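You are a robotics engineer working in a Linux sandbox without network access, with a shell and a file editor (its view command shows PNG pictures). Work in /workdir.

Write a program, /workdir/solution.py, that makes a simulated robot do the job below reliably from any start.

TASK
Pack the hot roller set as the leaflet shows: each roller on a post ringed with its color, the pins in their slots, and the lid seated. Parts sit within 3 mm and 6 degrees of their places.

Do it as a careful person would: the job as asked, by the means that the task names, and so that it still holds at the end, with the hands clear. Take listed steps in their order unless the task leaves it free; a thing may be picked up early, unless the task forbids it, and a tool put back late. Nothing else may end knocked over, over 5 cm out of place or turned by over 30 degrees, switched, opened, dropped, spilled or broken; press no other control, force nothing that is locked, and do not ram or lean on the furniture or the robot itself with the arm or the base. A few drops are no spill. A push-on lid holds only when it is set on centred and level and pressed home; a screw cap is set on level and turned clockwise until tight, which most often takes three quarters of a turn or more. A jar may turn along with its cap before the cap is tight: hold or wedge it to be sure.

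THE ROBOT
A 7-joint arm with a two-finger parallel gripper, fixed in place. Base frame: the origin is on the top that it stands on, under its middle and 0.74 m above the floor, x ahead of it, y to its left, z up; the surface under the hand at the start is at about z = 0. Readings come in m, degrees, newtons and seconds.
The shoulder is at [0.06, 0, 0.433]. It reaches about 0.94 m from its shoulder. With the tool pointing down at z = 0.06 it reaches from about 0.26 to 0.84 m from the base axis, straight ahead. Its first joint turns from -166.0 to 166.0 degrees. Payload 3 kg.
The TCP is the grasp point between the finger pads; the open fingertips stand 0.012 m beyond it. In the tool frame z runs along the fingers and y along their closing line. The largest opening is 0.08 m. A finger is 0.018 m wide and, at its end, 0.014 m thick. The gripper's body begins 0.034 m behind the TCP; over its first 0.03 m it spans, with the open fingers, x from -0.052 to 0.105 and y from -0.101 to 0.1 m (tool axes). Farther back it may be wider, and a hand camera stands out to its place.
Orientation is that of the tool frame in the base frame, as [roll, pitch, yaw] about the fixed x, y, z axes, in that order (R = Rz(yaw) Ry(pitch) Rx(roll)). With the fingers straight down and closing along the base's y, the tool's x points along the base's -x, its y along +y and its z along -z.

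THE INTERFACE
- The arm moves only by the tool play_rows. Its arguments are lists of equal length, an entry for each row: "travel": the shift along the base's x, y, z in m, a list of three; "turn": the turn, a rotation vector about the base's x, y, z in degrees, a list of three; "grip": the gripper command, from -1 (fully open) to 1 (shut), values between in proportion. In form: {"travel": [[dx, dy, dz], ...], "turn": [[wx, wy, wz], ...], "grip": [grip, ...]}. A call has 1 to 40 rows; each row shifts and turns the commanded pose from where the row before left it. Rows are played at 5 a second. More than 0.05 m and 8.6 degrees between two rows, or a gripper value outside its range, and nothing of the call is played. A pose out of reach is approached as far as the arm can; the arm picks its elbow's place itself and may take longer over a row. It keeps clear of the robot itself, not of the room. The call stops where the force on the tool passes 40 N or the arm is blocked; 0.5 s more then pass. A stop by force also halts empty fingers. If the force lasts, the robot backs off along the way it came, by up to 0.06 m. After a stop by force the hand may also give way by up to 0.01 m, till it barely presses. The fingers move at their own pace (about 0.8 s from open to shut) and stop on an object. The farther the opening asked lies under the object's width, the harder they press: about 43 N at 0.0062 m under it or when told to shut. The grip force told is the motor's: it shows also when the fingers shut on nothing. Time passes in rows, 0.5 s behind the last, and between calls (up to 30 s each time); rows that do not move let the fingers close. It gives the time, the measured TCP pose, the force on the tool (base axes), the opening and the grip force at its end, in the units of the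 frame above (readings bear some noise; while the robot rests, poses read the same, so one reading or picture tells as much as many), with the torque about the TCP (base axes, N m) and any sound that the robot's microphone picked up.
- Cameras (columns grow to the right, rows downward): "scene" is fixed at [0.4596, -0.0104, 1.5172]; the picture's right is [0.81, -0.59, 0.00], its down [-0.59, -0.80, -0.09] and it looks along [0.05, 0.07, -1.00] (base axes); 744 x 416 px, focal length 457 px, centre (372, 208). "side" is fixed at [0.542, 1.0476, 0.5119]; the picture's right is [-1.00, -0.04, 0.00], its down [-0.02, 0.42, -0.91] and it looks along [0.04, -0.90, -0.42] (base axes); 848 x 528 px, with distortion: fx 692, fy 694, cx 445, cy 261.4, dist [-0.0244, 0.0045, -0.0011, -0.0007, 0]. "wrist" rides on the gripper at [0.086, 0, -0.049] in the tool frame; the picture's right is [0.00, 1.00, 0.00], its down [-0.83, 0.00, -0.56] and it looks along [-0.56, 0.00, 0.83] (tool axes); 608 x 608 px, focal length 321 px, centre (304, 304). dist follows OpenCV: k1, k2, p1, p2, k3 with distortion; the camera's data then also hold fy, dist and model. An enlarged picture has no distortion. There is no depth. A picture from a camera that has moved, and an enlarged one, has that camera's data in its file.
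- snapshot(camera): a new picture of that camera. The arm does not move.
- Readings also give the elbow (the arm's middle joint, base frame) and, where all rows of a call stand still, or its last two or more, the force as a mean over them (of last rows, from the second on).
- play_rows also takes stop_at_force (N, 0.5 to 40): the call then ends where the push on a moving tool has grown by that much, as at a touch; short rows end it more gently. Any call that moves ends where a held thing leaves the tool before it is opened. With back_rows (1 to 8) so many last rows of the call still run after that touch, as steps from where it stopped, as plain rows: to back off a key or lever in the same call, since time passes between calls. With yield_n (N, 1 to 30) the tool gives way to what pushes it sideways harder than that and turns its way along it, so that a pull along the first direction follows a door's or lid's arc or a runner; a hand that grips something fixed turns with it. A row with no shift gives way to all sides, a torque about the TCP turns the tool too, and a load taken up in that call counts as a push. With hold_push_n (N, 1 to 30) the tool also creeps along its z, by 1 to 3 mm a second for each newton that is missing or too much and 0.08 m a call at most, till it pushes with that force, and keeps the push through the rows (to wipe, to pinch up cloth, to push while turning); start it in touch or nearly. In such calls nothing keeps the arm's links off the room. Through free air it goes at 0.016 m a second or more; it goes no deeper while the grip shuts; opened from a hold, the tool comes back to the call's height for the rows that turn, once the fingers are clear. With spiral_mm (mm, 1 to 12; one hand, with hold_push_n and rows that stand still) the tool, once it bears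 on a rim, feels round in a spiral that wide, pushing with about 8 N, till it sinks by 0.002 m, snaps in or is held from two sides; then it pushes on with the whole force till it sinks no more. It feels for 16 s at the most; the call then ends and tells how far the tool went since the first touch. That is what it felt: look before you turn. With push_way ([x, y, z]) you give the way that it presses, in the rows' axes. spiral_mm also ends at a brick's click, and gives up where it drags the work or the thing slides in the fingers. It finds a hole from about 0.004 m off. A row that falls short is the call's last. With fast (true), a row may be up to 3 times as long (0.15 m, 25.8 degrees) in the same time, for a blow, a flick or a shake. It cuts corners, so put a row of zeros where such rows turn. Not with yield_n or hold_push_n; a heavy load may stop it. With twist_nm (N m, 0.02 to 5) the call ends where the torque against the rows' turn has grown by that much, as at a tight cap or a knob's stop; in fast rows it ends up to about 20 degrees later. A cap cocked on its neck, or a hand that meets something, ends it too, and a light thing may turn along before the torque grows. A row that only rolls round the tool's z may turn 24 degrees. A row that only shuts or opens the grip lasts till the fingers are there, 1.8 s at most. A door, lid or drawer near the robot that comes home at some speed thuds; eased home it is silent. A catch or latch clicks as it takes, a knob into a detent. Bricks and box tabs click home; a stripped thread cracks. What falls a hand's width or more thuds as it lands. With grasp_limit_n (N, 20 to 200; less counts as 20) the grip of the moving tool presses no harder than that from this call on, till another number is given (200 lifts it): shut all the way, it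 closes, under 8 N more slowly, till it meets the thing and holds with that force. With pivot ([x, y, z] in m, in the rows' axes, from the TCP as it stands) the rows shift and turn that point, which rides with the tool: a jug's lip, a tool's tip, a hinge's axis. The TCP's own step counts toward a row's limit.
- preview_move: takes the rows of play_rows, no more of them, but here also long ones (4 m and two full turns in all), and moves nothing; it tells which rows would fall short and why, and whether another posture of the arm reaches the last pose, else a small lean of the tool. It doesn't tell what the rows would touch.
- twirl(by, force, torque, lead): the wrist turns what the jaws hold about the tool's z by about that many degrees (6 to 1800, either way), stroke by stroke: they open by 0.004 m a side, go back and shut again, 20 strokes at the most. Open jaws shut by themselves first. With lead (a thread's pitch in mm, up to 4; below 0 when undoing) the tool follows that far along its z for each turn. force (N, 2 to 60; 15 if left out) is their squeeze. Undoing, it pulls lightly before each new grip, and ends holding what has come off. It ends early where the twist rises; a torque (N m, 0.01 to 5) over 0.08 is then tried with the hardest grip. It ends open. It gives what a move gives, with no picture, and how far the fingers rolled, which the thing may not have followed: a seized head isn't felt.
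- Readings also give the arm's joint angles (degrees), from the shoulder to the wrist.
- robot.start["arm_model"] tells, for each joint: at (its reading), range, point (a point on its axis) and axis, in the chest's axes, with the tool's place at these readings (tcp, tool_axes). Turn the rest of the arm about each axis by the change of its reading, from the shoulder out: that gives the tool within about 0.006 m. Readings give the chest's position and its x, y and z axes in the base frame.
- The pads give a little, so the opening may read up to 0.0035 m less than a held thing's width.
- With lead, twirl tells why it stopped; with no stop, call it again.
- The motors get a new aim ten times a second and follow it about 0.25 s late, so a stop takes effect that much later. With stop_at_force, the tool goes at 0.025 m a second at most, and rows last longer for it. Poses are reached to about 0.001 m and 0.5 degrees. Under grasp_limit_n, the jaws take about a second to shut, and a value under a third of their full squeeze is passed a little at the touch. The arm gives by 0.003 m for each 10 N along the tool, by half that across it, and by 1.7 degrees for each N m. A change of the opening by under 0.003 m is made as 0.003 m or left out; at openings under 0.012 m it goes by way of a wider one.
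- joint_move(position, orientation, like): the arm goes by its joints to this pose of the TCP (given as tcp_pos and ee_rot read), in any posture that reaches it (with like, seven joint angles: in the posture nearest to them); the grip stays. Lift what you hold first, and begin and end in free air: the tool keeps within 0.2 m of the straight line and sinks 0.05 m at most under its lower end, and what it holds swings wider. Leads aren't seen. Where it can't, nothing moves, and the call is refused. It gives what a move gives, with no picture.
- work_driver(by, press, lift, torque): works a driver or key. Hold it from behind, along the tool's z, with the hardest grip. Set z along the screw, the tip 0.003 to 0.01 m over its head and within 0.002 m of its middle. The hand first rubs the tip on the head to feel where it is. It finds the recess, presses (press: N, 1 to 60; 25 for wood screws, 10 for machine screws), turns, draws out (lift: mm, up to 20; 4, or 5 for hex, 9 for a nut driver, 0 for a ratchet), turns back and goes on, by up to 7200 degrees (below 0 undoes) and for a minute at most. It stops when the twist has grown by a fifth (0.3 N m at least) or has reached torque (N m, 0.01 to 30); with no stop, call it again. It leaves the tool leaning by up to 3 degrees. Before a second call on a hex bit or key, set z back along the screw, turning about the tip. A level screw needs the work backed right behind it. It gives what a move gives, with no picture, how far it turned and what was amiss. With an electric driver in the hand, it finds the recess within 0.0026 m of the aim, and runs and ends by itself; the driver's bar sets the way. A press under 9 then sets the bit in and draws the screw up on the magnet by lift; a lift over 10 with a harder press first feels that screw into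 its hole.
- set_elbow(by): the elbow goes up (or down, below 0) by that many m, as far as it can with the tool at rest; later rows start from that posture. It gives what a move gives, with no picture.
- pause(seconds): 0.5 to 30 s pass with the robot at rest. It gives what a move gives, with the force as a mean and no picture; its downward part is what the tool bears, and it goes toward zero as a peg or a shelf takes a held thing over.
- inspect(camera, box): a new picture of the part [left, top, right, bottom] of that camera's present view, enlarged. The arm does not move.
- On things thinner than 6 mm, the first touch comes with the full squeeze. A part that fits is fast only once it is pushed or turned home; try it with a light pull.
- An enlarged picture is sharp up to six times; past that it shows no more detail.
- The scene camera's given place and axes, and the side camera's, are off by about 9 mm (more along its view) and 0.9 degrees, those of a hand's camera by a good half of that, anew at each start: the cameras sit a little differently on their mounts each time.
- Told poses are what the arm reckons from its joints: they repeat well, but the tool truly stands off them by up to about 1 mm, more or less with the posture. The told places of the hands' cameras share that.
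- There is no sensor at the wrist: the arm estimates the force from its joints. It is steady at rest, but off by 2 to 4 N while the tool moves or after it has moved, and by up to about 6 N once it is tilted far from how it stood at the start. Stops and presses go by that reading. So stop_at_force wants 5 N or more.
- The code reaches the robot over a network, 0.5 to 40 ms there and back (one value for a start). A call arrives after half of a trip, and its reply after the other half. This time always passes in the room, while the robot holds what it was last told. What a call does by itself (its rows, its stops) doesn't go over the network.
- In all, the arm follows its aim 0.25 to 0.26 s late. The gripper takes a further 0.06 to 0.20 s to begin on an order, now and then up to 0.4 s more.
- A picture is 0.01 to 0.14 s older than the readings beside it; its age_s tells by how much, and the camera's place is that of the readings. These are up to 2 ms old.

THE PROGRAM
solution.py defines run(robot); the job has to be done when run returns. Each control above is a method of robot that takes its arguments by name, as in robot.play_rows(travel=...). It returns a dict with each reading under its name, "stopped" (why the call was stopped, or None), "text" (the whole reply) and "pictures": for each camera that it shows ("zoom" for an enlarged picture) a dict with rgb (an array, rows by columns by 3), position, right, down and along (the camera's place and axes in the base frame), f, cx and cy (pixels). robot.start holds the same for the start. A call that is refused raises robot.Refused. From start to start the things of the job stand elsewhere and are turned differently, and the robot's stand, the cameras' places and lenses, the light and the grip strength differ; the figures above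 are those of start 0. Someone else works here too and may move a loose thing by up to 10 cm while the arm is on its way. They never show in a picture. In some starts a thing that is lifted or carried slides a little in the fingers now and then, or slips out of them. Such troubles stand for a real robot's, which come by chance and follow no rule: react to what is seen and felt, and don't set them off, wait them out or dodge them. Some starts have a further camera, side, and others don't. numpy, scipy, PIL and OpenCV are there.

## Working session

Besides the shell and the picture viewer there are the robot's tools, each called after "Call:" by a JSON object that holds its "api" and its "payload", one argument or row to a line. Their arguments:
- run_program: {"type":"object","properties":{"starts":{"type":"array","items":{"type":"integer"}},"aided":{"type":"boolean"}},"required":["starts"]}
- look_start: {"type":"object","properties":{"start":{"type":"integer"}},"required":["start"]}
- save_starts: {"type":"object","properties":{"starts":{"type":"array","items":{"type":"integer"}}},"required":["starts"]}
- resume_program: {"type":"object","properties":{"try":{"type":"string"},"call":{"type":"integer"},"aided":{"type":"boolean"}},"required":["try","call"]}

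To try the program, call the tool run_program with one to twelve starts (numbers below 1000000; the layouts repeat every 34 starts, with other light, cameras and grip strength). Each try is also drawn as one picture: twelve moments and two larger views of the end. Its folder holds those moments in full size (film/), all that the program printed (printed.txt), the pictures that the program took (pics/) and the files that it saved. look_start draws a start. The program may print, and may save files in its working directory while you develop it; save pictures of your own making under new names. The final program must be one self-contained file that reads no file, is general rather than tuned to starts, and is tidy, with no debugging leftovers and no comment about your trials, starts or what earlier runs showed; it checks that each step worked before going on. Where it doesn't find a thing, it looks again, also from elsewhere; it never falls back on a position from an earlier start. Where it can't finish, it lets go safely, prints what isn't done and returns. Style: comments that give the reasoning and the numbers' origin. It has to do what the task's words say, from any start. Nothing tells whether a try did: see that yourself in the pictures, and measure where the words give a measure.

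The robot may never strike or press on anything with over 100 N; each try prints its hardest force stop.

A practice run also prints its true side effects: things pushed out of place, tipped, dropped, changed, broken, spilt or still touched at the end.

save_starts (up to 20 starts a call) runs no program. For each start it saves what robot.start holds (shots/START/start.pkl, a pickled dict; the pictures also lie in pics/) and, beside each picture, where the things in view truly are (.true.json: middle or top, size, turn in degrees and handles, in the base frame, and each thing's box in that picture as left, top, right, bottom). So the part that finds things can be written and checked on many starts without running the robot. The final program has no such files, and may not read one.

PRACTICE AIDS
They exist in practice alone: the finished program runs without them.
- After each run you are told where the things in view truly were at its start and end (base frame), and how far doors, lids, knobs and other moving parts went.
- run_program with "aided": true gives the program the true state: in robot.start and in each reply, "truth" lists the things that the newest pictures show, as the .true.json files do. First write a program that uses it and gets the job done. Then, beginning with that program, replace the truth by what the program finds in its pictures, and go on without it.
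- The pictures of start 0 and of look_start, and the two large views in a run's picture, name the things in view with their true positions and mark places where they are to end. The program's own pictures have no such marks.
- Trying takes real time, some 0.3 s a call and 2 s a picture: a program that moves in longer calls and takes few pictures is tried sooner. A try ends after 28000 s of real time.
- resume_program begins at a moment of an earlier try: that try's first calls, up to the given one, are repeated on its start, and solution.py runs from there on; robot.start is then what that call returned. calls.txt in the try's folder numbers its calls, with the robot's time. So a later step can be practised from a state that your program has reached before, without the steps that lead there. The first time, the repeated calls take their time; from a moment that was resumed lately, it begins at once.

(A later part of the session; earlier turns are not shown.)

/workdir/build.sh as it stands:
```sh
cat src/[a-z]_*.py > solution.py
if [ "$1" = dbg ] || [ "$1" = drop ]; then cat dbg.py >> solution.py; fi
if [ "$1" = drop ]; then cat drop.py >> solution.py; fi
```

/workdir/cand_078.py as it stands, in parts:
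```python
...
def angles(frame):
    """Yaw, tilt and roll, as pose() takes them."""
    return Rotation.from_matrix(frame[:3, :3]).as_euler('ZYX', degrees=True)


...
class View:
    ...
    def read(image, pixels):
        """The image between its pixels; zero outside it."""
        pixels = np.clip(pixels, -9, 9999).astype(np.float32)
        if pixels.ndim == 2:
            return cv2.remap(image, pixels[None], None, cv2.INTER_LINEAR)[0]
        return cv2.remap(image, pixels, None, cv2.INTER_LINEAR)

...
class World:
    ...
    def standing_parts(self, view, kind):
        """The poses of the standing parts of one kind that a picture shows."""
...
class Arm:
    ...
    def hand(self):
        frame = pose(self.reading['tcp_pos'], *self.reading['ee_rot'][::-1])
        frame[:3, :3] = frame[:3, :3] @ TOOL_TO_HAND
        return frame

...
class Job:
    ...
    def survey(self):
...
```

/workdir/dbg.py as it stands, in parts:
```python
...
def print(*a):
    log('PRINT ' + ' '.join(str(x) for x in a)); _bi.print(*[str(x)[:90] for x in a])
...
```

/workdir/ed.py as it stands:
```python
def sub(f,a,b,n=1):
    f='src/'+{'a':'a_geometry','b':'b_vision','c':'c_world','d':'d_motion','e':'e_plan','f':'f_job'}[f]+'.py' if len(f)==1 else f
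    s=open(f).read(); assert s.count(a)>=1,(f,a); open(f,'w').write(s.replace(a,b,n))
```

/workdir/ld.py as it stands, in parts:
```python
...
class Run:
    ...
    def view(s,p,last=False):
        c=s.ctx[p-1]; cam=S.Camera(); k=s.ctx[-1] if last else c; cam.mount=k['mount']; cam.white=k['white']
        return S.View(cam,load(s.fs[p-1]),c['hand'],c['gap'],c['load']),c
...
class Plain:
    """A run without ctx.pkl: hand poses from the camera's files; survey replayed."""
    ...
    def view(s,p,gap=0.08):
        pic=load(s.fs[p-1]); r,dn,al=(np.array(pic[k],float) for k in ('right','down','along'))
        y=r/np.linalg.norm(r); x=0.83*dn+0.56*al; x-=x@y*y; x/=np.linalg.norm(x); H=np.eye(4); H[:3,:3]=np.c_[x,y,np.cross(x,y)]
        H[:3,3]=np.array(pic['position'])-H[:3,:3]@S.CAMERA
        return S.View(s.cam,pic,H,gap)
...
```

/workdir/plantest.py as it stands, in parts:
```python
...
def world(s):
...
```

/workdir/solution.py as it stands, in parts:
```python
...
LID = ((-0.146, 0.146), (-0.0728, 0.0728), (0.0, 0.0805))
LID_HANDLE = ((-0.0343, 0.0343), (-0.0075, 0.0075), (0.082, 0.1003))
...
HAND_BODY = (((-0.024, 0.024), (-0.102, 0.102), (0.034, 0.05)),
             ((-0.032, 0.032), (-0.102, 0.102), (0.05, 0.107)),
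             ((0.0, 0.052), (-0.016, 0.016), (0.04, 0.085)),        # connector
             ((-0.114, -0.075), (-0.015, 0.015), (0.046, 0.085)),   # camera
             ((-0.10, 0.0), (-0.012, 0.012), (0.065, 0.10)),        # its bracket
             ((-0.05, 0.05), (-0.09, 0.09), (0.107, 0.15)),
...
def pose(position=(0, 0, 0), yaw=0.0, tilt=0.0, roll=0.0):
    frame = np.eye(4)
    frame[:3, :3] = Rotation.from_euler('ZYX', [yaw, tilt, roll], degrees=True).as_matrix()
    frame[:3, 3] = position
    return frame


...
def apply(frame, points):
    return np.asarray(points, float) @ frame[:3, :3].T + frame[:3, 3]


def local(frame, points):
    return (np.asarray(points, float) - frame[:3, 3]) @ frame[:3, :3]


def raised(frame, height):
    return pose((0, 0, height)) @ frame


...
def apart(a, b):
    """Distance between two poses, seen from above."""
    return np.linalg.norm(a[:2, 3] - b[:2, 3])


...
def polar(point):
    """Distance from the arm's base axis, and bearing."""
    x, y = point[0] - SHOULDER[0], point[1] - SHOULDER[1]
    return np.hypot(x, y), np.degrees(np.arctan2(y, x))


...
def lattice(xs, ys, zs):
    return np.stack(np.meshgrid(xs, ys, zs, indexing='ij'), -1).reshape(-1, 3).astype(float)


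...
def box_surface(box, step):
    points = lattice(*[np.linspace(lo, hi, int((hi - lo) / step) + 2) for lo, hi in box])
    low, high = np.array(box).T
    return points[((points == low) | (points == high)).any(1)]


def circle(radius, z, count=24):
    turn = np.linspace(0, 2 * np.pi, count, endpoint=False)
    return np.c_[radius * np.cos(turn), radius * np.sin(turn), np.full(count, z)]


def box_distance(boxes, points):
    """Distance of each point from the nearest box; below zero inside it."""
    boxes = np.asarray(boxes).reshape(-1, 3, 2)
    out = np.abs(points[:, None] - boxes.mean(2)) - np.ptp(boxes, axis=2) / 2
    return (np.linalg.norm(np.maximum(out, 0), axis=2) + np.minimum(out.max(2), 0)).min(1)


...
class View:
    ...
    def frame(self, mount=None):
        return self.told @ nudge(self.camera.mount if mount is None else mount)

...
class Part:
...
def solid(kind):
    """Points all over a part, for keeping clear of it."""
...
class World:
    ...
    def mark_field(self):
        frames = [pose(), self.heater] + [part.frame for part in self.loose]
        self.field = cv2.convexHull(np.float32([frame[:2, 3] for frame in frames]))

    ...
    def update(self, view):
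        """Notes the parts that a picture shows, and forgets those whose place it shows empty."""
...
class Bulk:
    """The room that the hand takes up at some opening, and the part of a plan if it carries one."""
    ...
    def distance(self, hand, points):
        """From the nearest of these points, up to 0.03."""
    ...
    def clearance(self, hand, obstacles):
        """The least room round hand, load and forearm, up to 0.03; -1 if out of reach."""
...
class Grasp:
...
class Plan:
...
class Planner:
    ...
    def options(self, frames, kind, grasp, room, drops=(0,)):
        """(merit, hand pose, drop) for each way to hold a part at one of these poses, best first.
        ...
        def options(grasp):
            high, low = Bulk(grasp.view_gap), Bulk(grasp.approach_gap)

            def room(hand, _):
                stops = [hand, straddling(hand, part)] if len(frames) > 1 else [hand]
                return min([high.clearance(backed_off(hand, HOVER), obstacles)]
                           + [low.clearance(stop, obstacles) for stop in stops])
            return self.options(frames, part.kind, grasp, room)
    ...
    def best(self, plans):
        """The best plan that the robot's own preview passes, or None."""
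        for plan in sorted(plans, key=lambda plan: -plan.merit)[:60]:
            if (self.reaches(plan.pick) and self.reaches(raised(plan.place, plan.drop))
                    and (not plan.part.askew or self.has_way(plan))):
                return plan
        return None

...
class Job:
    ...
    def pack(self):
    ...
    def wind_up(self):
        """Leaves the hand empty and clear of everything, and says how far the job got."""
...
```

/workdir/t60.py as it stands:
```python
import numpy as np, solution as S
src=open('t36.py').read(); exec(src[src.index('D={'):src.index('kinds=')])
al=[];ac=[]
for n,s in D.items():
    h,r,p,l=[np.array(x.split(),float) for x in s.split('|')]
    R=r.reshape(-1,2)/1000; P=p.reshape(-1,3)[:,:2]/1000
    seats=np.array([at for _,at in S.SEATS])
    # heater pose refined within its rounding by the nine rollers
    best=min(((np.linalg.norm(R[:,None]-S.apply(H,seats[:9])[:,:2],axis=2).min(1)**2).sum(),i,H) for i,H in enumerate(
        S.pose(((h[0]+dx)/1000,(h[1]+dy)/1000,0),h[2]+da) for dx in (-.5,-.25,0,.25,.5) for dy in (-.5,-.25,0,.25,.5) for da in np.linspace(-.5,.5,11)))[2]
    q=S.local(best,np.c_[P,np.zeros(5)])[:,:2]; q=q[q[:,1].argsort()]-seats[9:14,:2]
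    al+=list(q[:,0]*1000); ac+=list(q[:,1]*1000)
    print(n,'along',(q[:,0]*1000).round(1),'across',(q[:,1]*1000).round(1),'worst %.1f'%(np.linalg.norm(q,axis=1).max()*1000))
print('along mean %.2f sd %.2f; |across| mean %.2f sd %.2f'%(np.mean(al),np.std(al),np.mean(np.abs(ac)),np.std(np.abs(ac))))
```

```bash
cd /workdir && cp cand_078.py good_079.py
cp t36.py t36_077.py && python3 - <<'E'
s=open('t36.py').read()
D='''D={254:"172 -324 175|115 -351 225 -361 279 -366 169 -356 289 -299 194 -291 242 -295 110 -283 151 -287|60 -314 175 55 -361 175 57 -338 175 64 -265 175 61 -292 175|172 -324 175",
255:"387 209 146|460 121 324 214 370 183 415 153 424 227 501 175 462 201 353 275 387 252|281 254 -34 321 314 -34 294 274 146 308 294 146 267 234 146|388 209 146",
256:"467 121 139|529 24 404 132 488 61 446 96 540 103 576 72 505 134 471 162 441 189|350 158 -41 413 230 139 380 194 139 366 175 -41 398 214 -41|467 120 -41",
257:"252 258 -93|280 201 290 365 287 311 284 256 223 374 221 327 218 280 215 236 213 195|268 144 -93 220 146 -93 246 145 -93 196 148 -93 294 143 -93|251 259 87",
258:"355 -89 -142|376 -114 419 -81 332 -148 462 -46 350 -49 423 8 387 -20 283 -102 315 -77|237 -123 -142 253 -142 -142 268 -161 -142 282 -180 -142 298 -197 -142|356 -89 -142",
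259:"504 187 143|485 161 441 194 573 95 529 128 579 174 616 146 541 202 473 254 506 229|444 293 -37 428 273 -37 413 253 -37 400 236 -37 384 215 -37|504 187 -37",
260:"183 362 -31|246 362 104 446 199 390 152 418 108 366 67 390 148 342 186 320 221 299|292 324 -31 281 305 -31 268 285 -31 257 264 -31 305 347 -31|183 363 149",
261:"287 -229 -87|315 -118 322 -283 320 -228 316 -173 250 -164 247 -118 252 -211 254 -255 255 -296|270 -344 93 293 -342 93 315 -341 93 244 -344 92 342 -340 93|287 -229 -88",
262:"402 -3 -121|458 27 429 -20 486 75 401 -67 406 72 383 31 431 113 339 -42 359 -7|343 -100 59 302 -75 59 325 -89 59 366 -114 59 386 -126 59|403 -4 59",
264:"336 -56 41|232 -105 273 -68 356 5 315 -32 308 -126 273 -158 344 -96 408 -40 377 -67|388 56 41 420 20 41 406 36 41 437 0 41 454 -18 41|335 -56 -138",
265:"295 427 -172|409 412 354 404 300 395 246 387 310 464 356 472 403 478 226 452 267 458|183 410 -172 180 433 -172 187 386 -172 176 459 -172 191 362 -172|296 428 -171"}
'''
open('t36.py','w').write(s[:s.index('D={')]+D+s[s.index('kinds='):])
E
python3 t36.py; python3 t60.py | awk '{print $1,$(NF-1),$NF}' | tr '\n' ';'; echo
cat > t76.py <<'E'
import numpy as np, ld, solution as S
r = ld.Plain('079_start263'); w = r.survey(); n = len(r.fs)
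for p in list(range(1, 8)) + list(range(n - 18, n + 1)):
    v = r.view(p); f = w.standing_parts(v, 'lid')
    if f or p > 8: print(p, v.hand[:3, 3].round(3), S.angles(v.hand).round(0), [(x[:2, 3].round(3).tolist(), round(S.angles(x)[0])) for x in f])
E
python3 t76.py
```

```text
254 seats used 15 worst mm: rollers 1.3 pins 1.8 lid 0.0 turn 0.0
255 seats used 15 worst mm: rollers 1.3 pins 2.5 lid 1.0 turn 0.0
256 seats used 15 worst mm: rollers 1.5 pins 2.4 lid 1.0 turn 0.0
257 seats used 15 worst mm: rollers 0.9 pins 1.6 lid 1.4 turn 0.0
258 seats used 15 worst mm: rollers 1.6 pins 3.2 lid 1.0 turn 0.0
259 seats used 15 worst mm: rollers 1.0 pins 2.3 lid 0.0 turn 0.0
260 seats used 15 worst mm: rollers 1.2 pins 1.5 lid 1.0 turn 0.0
261 seats used 15 worst mm: rollers 1.2 pins 2.1 lid 0.0 turn 1.0
262 seats used 15 worst mm: rollers 1.3 pins 2.1 lid 1.4 turn 0.0
264 seats used 15 worst mm: rollers 0.9 pins 2.1 lid 1.0 turn 1.0
265 seats used 15 worst mm: rollers 1.3 pins 1.4 lid 1.4 turn 1.0
254 worst 1.9;255 worst 1.4;256 worst 1.7;257 worst 1.6;258 worst 2.7;259 worst 2.0;260 worst 1.6;261 worst 1.7;262 worst 1.6;264 worst 2.1;265 worst 1.3;along sd 0.58;
3 [0.329 0.155 0.38 ] [30.  8.  0.] [([0.78, 0.471], 138)]
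4 [0.37  0.    0.381] [0. 7. 0.] [([0.781, 0.47], 142)]
54 [ 0.506 -0.084  0.183] [44. -1. -0.] []
55 [ 0.505 -0.083  0.18 ] [45. -1. -0.] []
56 [0.791 0.178 0.127] [58. -0. -0.] []
57 [ 0.455 -0.032  0.182] [45. -0.  0.] []
58 [ 0.456 -0.032  0.181] [45. -0.  0.] []
59 [ 0.546 -0.03   0.221] [61. -0. -0.] []
60 [0.56  0.093 0.22 ] [10. -1. -0.] []
61 [0.779 0.469 0.161] [ 48. -30.   0.] [([0.783, 0.53], 142)]
62 [0.675 0.452 0.262] [36. -0.  0.] [([0.785, 0.528], 142)]
63 [0.674 0.451 0.261] [36. -0.  0.] [([0.785, 0.529], 142)]
64 [0.674 0.451 0.261] [36. -0.  0.] [([0.785, 0.529], 142)]
65 [0.674 0.451 0.261] [36. -0.  0.] [([0.785, 0.529], 142)]
66 [0.674 0.451 0.26 ] [36. -0.  0.] [([0.785, 0.528], 142)]
67 [0.675 0.45  0.261] [36. -0.  0.] [([0.785, 0.528], 142)]
68 [0.674 0.451 0.261] [36. -0. -0.] [([0.785, 0.529], 142)]
69 [0.673 0.451 0.261] [36. -0.  0.] [([0.785, 0.528], 142)]
70 [0.674 0.451 0.261] [36. -1.  0.] [([0.785, 0.529], 142)]
71 [0.675 0.451 0.261] [36. -0. -0.] [([0.785, 0.528], 142)]
72 [0.674 0.451 0.261] [36. -0. -0.] [([0.785, 0.528], 142)]
```

View /workdir/runs/079_start263/film.png

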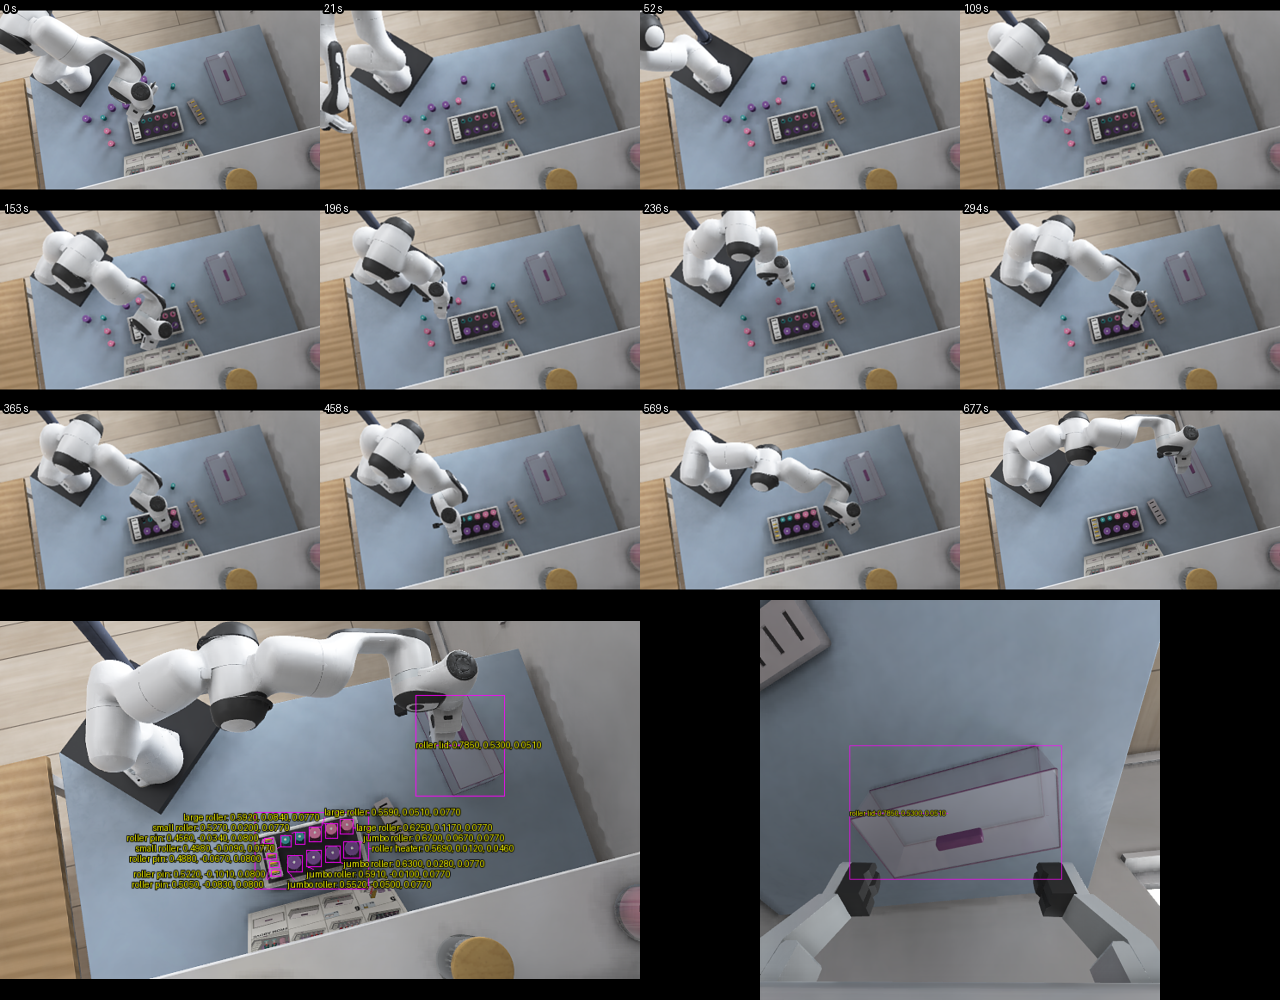

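```bash
cd /workdir && rm -rf src_v5 && cp -r src src_v5
PYTHONPATH=/workdir python3 - <<'E'
from ed import sub
sub('e', '''    def spare_slot(self, pin):
''', '''    def fetch(self, lid):
        """A plan to drag a lid that is out of reach nearer, with the shut fingertips on its top."""
        radius, bearing = polar(lid.frame[:3, 3])
        if lid.askew or radius < 0.84:       # nearer in, it is not for want of reach
            return None
        shut, others = Bulk(0), self.world.obstacles(but=[lid])
        obstacles = np.vstack([others, apply(lid.frame, box_surface(LID_HANDLE, 0.006))])
        cover = apply(lid.frame, solid('lid'))

        def room(hand, _):                   # only the fingertips may meet the lid
            return min(shut.clearance(raised(hand, -0.008), obstacles),
                       box_distance(HAND_BODY, local(hand, cover)).min()) - 0.008

        def gain(shift):
            return radius - polar(lid.frame[:3, 3] + shift)[0]

        def stays_upright(spot, shift):      # friction moves its load ahead by up to 0.6 x height
            ahead = local(lid.frame, spot + 0.6 * LID[2][1] * shift / np.linalg.norm(shift))
            return (np.abs(ahead[:2]) < np.array(LID)[:2, 1]).all()

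        shifts = [shift for length in (0.03, 0.06) for shift in circle(length, 0)
                  if gain(shift) > 0.015
                  and box_distance(LID, local(pose(shift) @ lid.frame, others)).min() > 0.01]
        spots = lattice(np.linspace(-0.12, 0.12, 9), np.linspace(-0.06, 0.06, 9), [LID[2][1]])
        presses = [fingertips(tilt) for tilt in (20, -20, 30, -30, 40, -40)]
        # The nearer the middle it is pulled, the less it turns.
        return self.best([
            Plan(lid, None, press, hand, pose(shift) @ hand, 0,
                 merit - press.cost + 500 * gain(shift) - 100 * apart(pose(spot), lid.frame))
            for spot in apply(lid.frame, spots) for press in presses
            for merit, hand, _ in self.options([pose(spot, bearing)], 'lid', press, room)
            for shift in shifts
            if stays_upright(spot, shift) and shut.distance(pose(shift) @ hand, others) > 0.008])

    def spare_slot(self, pin):
''')
sub('e', '''        # The fingertips' lowest edge goes onto a flat head, their middle onto an edge.
        presses = [Grasp(pose(tilt=tilt) @ pose((-0.009 * np.sign(tilt) * flat, 0, 0.012)), 0,
                         abs(tilt) / 10) for tilt in (0, 15, -15, 30, -30)]
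''', '''        presses = [fingertips(tilt, flat) for tilt in (0, 15, -15, 30, -30)]
''')
sub('e', '''def grasps(part):
''', '''def fingertips(tilt, flat=True):
    """The shut fingertips on a spot: their lowest edge on a flat, their middle on an edge."""
    return Grasp(pose(tilt=tilt) @ pose((-0.009 * np.sign(tilt) * flat, 0, 0.012)), 0,
                 abs(tilt) / 10)


def grasps(part):
''')
sub('e', '''                                map(self.make_room, parts))
''', '''                                (self.fetch(part) for part in parts if kind == 'lid'),
                                map(self.make_room, parts))
''')
sub('f', '''        """Drags a pin along under the shut fingertips, which hold it better than the table does."""
''', '''        """Drags a part under the shut fingertips, which hold it better than the table does."""
''')
sub('f', '''        arm.creep(raised(plan.pick, -0.008), row=0.0015)
        if arm.hand[2, 3] < plan.pick[2, 3] + 0.005:         # higher up it is on something else
''', '''        touched = arm.creep(raised(plan.pick, -0.008), row=0.0015)
        if touched and arm.hand[2, 3] < plan.pick[2, 3] + 0.005:     # higher up is something else
''')
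sub('f', "# in case that the pin stayed behind", "# in case that the part stayed behind")
E
sh build.sh; awk 'length>100' solution.py
cat > h263.py <<'E'
import numpy as np, os, ld, solution as S
r = ld.Plain('079_start263'); w = r.survey()
for v in r.vs: w.update(v)
L = lambda a: 'np.array(%r)' % np.asarray(a).tolist()
rack = S.pose((0.739, 0.2085, 0), -121)
src = ''.join(open('src/' + f).read() for f in sorted(os.listdir('src')) if f.endswith('.py'))
open('solution.py', 'w').write(src + f'''

def run(robot):
    job = Job(robot); w = job.world; arm = job.arm
    w.heater = {L(w.heater)}; w.leaflet = {L(w.leaflet)}; w.rack = {L(rack)}; w.filled = set(range(14))
    w.loose = [Part('lid', pose((0.785, 0.529, 0), 142), 0.25)]; w.mark_field()
    job.camera.mount = {L(r.cam.mount)}; job.camera.white = np.float32({L(r.cam.white)})
    job.surveyed, job.kind = True, 'lid'
''' + open('fetchlog.py').read() + '''
    try: job.pack()
    finally: job.wind_up()
''')
E
cat > fetchlog.py <<'E'
    creep = arm.creep
    def told(goal, *a, **k):
        s = creep(goal, *a, **k); r = arm.reading
        print('  creep', 'drag' if 'hold_push_n' in k else '', r['tcp_pos'], 'short %.1f' % (1000 * np.linalg.norm((arm.hand - goal)[:3, 3])), 'tilt %.0f' % angles(arm.hand)[1], 'F', r['wrist_force'], bool(s))
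        return s
    arm.creep = told
E
python3 h263.py && python3 -m py_compile solution.py && tail -4 runs/079_start263/calls.txt
```

```text
429 672.4 s preview_move
430 675.3 s play_rows
431 675.4 s snapshot
432 676.5 s play_rows
```

```bash
cd /workdir && ls && diff -r src src_v5; cat h263.py; cat fetchlog.py
```

```text
__pycache__
ba.py
ba2.py
ba3.py
build.sh
cand_047.py
cand_055.py
cand_058.py
cand_060.py
cand_062.py
cand_063.py
cand_065.py
cand_077.py
cand_078.py
chk.py
cling.py
cling2.py
cling3.py
cling4.py
dbg.py
drop.py
drop2.py
drop3.py
e1.py
e2.py
e3.py
e4.py
e5.py
e6.py
ed.py
exp1.py
fetchlog.py
geo.py
good_023.py
good_029.py
good_037.py
good_038.py
good_049.py
good_064.py
good_065.py
good_079.py
h213.py
h240.py
h263.py
hues.pkl
kin.py
ld.py
leaf.pkl
lib0.py
mkres.py
mont.py
o1.txt
o2.txt
o3.txt
old_sol.py
peel.py
peel2.py
peel3.py
peel4.py
pics
plantest.py
pt.sh
rep.py
runs
shots
solution.py
src
src_v1
src_v2
src_v3
src_v4
src_v5
start0
summ.py
t1.py
t10.py
t11.py
t12.py
t13.py
t14.py
t15.py
t16.py
t17.py
t18.py
t2.py
t20.py
t21.py
t22.py
t23.py
t24.py
t25.py
t26.py
t27.py
t28.py
t29.py
t3.py
t30.py
t31.py
t32.py
t33.py
t34.py
t35.py
t36.py
t36_064.py
t36_077.py
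t37.py
t38.py
t39.py
t4.py
t40.py
t41.py
t42.py
t43.py
t44.py
t45.py
t46.py
t47.py
t48.py
t49.py
t5.py
t50.py
t51.py
t52.py
t53.py
t54.py
t55.py
t56.py
t57.py
t6.py
t60.py
t61.py
t62.py
t63.py
t64.py
t65.py
t66.py
t67.py
t68.py
t7.py
t70.py
t71.py
t72.py
t73.py
t74.py
t75.py
t76.py
t8.py
t9.py
t9b.py
w206.pkl
w213.pkl
white.pkl
worlds
diff -r src/e_plan.py src_v5/e_plan.py
84,89d83
< def fingertips(tilt, flat=True):
<     """The shut fingertips on a spot: their lowest edge on a flat, their middle on an edge."""
<     return Grasp(pose(tilt=tilt) @ pose((-0.009 * np.sign(tilt) * flat, 0, 0.012)), 0,
<                  abs(tilt) / 10)
< 
< 
395c389,391
<         presses = [fingertips(tilt, flat) for tilt in (0, 15, -15, 30, -30)]
---
>         # The fingertips' lowest edge goes onto a flat head, their middle onto an edge.
>         presses = [Grasp(pose(tilt=tilt) @ pose((-0.009 * np.sign(tilt) * flat, 0, 0.012)), 0,
>                          abs(tilt) / 10) for tilt in (0, 15, -15, 30, -30)]
404,437d399
<     def fetch(self, lid):
<         """A plan to drag a lid that is out of reach nearer, with the shut fingertips on its top."""
<         radius, bearing = polar(lid.frame[:3, 3])
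<         if lid.askew or radius < 0.84:       # nearer in, it is not for want of reach
<             return None
<         shut, others = Bulk(0), self.world.obstacles(but=[lid])
<         obstacles = np.vstack([others, apply(lid.frame, box_surface(LID_HANDLE, 0.006))])
<         cover = apply(lid.frame, solid('lid'))
< 
<         def room(hand, _):                   # only the fingertips may meet the lid
<             return min(shut.clearance(raised(hand, -0.008), obstacles),
<                        box_distance(HAND_BODY, local(hand, cover)).min()) - 0.008
< 
<         def gain(shift):
<             return radius - polar(lid.frame[:3, 3] + shift)[0]
< 
<         def stays_upright(spot, shift):      # friction moves its load ahead by up to 0.6 x height
<             ahead = local(lid.frame, spot + 0.6 * LID[2][1] * shift / np.linalg.norm(shift))
<             return (np.abs(ahead[:2]) < np.array(LID)[:2, 1]).all()
< 
<         shifts = [shift for length in (0.03, 0.06) for shift in circle(length, 0)
<                   if gain(shift) > 0.015
<                   and box_distance(LID, local(pose(shift) @ lid.frame, others)).min() > 0.01]
<         spots = lattice(np.linspace(-0.12, 0.12, 9), np.linspace(-0.06, 0.06, 9), [LID[2][1]])
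<         presses = [fingertips(tilt) for tilt in (20, -20, 30, -30, 40, -40)]
<         # The nearer the middle it is pulled, the less it turns.
<         return self.best([
<             Plan(lid, None, press, hand, pose(shift) @ hand, 0,
<                  merit - press.cost + 500 * gain(shift) - 100 * apart(pose(spot), lid.frame))
<             for spot in apply(lid.frame, spots) for press in presses
<             for merit, hand, _ in self.options([pose(spot, bearing)], 'lid', press, room)
<             for shift in shifts
<             if stays_upright(spot, shift) and shut.distance(pose(shift) @ hand, others) > 0.008])
< 
482d443
<                                 (self.fetch(part) for part in parts if kind == 'lid'),
diff -r src/f_job.py src_v5/f_job.py
356c356
<         """Drags a part under the shut fingertips, which hold it better than the table does."""
---
>         """Drags a pin along under the shut fingertips, which hold it better than the table does."""
362,363c362,363
<         touched = arm.creep(raised(plan.pick, -0.008), row=0.0015)
<         if touched and arm.hand[2, 3] < plan.pick[2, 3] + 0.005:     # higher up is something else
---
>         arm.creep(raised(plan.pick, -0.008), row=0.0015)
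>         if arm.hand[2, 3] < plan.pick[2, 3] + 0.005:         # higher up it is on something else
366c366
<         self.planner.mishaps.append(plan.pick)               # in case that the part stayed behind
---
>         self.planner.mishaps.append(plan.pick)               # in case that the pin stayed behind
import numpy as np, os, ld, solution as S
r = ld.Plain('079_start263'); w = r.survey()
for v in r.vs: w.update(v)
L = lambda a: 'np.array(%r)' % np.asarray(a).tolist()
rack = S.pose((0.739, 0.2085, 0), -121)
src = ''.join(open('src/' + f).read() for f in sorted(os.listdir('src')) if f.endswith('.py'))
open('solution.py', 'w').write(src + f'''

def run(robot):
    job = Job(robot); w = job.world; arm = job.arm
    w.heater = {L(w.heater)}; w.leaflet = {L(w.leaflet)}; w.rack = {L(rack)}; w.filled = set(range(14))
    w.loose = [Part('lid', pose((0.785, 0.529, 0), 142), 0.25)]; w.mark_field()
    job.camera.mount = {L(r.cam.mount)}; job.camera.white = np.float32({L(r.cam.white)})
    job.surveyed, job.kind = True, 'lid'
''' + open('fetchlog.py').read() + '''
    try: job.pack()
    finally: job.wind_up()
''')
    creep = arm.creep
    def told(goal, *a, **k):
        s = creep(goal, *a, **k); r = arm.reading
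        print('  creep', 'drag' if 'hold_push_n' in k else '', r['tcp_pos'], 'short %.1f' % (1000 * np.linalg.norm((arm.hand - goal)[:3, 3])), 'tilt %.0f' % angles(arm.hand)[1], 'F', r['wrist_force'], bool(s))
        return s
    arm.creep = told
```

```bash
cd /workdir && python3 h263.py && tail -25 solution.py | cut -c1-200; tail -5 runs/079_start263/calls.txt | cut -c1-200; sed -n 345,375p src/f_job.py
```

```text
def run(robot):
    job = Job(robot)
    try:
        job.pack()
    finally:
        job.wind_up()


def run(robot):
    job = Job(robot); w = job.world; arm = job.arm
    w.heater = np.array([[-0.7106427678755072, 0.7035530232087969, 0.0, 0.568549279379962], [-0.703553023208797, -0.7106427678755072, 0.0, 0.012624197074342541], [0.0, 0.0, 1.0, 0.0], [0.0, 0.0, 0.0, 
    w.loose = [Part('lid', pose((0.785, 0.529, 0), 142), 0.25)]; w.mark_field()
    job.camera.mount = np.array([0.003200721313652799, 0.0030809042323254906, -0.004166550152004644, 0.0014434526132042931, -0.011133091071941634, 0.004662592090238884]); job.camera.white = np.float32
    job.surveyed, job.kind = True, 'lid'
    creep = arm.creep
    def told(goal, *a, **k):
        s = creep(goal, *a, **k); r = arm.reading
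        print('  creep', 'drag' if 'hold_push_n' in k else '', r['tcp_pos'], 'short %.1f' % (1000 * np.linalg.norm((arm.hand - goal)[:3, 3])), 'tilt %.0f' % angles(arm.hand)[1], 'F', r['wrist_force'],
        return s
    arm.creep = told

    try: job.pack()
    finally: job.wind_up()
428 672.3 s joint_move
429 672.4 s preview_move
430 675.3 s play_rows
431 675.4 s snapshot
432 676.5 s play_rows
                    for share in np.sin(np.linspace(0, np.pi / 2, 30)) ** 2], 2 * TOUCH)
        arm.move(raised(arm.hand, -0.003))
        shift = pose(np.append((arm.hand - plan.pick)[:2, 3], 0))
        world.rack = shift @ world.rack
        for pin in world.racked():
            pin.frame, pin.distance = shift @ pin.frame, np.inf
        arm.set_gap(plan.grasp.release_gap)
        arm.move(backed_off(arm.hand, HOVER))
        self.doubt = 'pin', world.rack[:3, 3]

    def rake(self, plan):
        """Drags a part under the shut fingertips, which hold it better than the table does."""
        arm = self.arm
        arm.set_gap(0)
        self.travel(raised(plan.pick, HOVER))
        if arm.twisted:
            raise Setback('the wrist is too twisted to press with')
        touched = arm.creep(raised(plan.pick, -0.008), row=0.0015)
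        if touched and arm.hand[2, 3] < plan.pick[2, 3] + 0.005:     # higher up is something else
            arm.drag((plan.place - plan.pick)[:3, 3])
            plan.part.frame = pose(np.append((arm.hand - plan.pick)[:2, 3], 0)) @ plan.part.frame
        self.planner.mishaps.append(plan.pick)               # in case that the part stayed behind
        self.mistrust(plan.part)
        arm.move(raised(arm.hand, HOVER), TOUCH)

    def lift(self, plan):
        self.world.loose.remove(plan.part)
        self.carried = plan
        # Slowly at first, so that the part slides off whatever it touches.
        self.check_hold(self.arm.move(raised(plan.pick, 0.03), TOUCH))
        self.check_hold(self.arm.move(raised(plan.pick, HOVER)))
```

Call:
{"api": "resume_program", "payload": {
  "try": "079_start263",
  "call": 432
}}

```text
start 263: the program ran to its end; ended at 801 s after 50 calls; force stops 0; side effects: none; picture: runs/080_start263/film.png
truly, at the start (base frame, m): roller heater middle [0.569, 0.012, 0.046], turned -135.0 degrees; jumbo roller middle [0.358, 0.021, 0.031], turned -112.0 degrees; jumbo roller middle [0.368, 0.209, 0.031], turned 16.0 degrees; jumbo roller middle [0.294, -0.036, 0.031], turned 31.0 degrees; jumbo roller middle [0.206, -0.168, 0.031], turned -28.0 degrees; large roller middle [0.409, -0.213, 0.031], turned -5.0 degrees; large roller middle [0.35, -0.165, 0.031], turned -37.0 degrees; large roller middle [0.409, 0.08, 0.031], turned 41.0 degrees; small roller middle [0.538, 0.267, 0.031], turned -160.0 degrees; small roller middle [0.287, -0.112, 0.031], turned -59.0 degrees; roller pin middle [0.688, 0.239, 0.035], turned -121.0 degrees; roller pin middle [0.714, 0.223, 0.035], turned -121.0 degrees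; roller pin middle [0.74, 0.208, 0.035], turned -121.0 degrees; roller pin middle [0.763, 0.194, 0.035], turned -121.0 degrees; roller pin middle [0.788, 0.179, 0.035], turned -121.0 degrees; roller lid middle [0.781, 0.473, 0.051], turned 139.0 degrees
truly, at the end (base frame, m): roller heater middle [0.569, 0.012, 0.046], turned -135.0 degrees; jumbo roller middle [0.63, 0.028, 0.077], turned -112.0 degrees; jumbo roller middle [0.591, -0.01, 0.077], turned -29.0 degrees; jumbo roller middle [0.552, -0.05, 0.077], turned 30.0 degrees; jumbo roller middle [0.67, 0.067, 0.077], turned 33.0 degrees; large roller middle [0.592, 0.084, 0.077], turned 85.0 degrees; large roller middle [0.559, 0.051, 0.077], turned 38.0 degrees; large roller middle [0.625, 0.117, 0.077], turned 12.0 degrees; small roller middle [0.528, 0.02, 0.077], turned -175.0 degrees; small roller middle [0.498, -0.009, 0.077], turned -45.0 degrees; roller pin middle [0.473, -0.052, 0.08], turned -135.0 degrees; roller pin middle [0.488, -0.067, 0.08], turned -135.0 degrees; roller pin middle [0.522, -0.101, 0.08], turned -135.0 degrees; roller pin middle [0.505, -0.083, 0.08], turned -135.0 degrees; roller pin middle [0.456, -0.034, 0.08], turned -135.0 degrees; roller lid middle [0.57, 0.012, 0.09], turned 45.0 degrees
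  creep  [0.7081, 0.5748, 0.0947] short 7.6 tilt -30 F [-1.2, 0.4, 0.6] True
  creep drag [0.6531, 0.5446, 0.0947] short 3.0 tilt -31 F [1.9, 0.7, 5.5] False
  creep  [0.7632, 0.5217, 0.1003] short 0.8 tilt -40 F [-1.3, 1.0, 0.1] False
Done: all rollers and pins are packed and the lid is seated.
```

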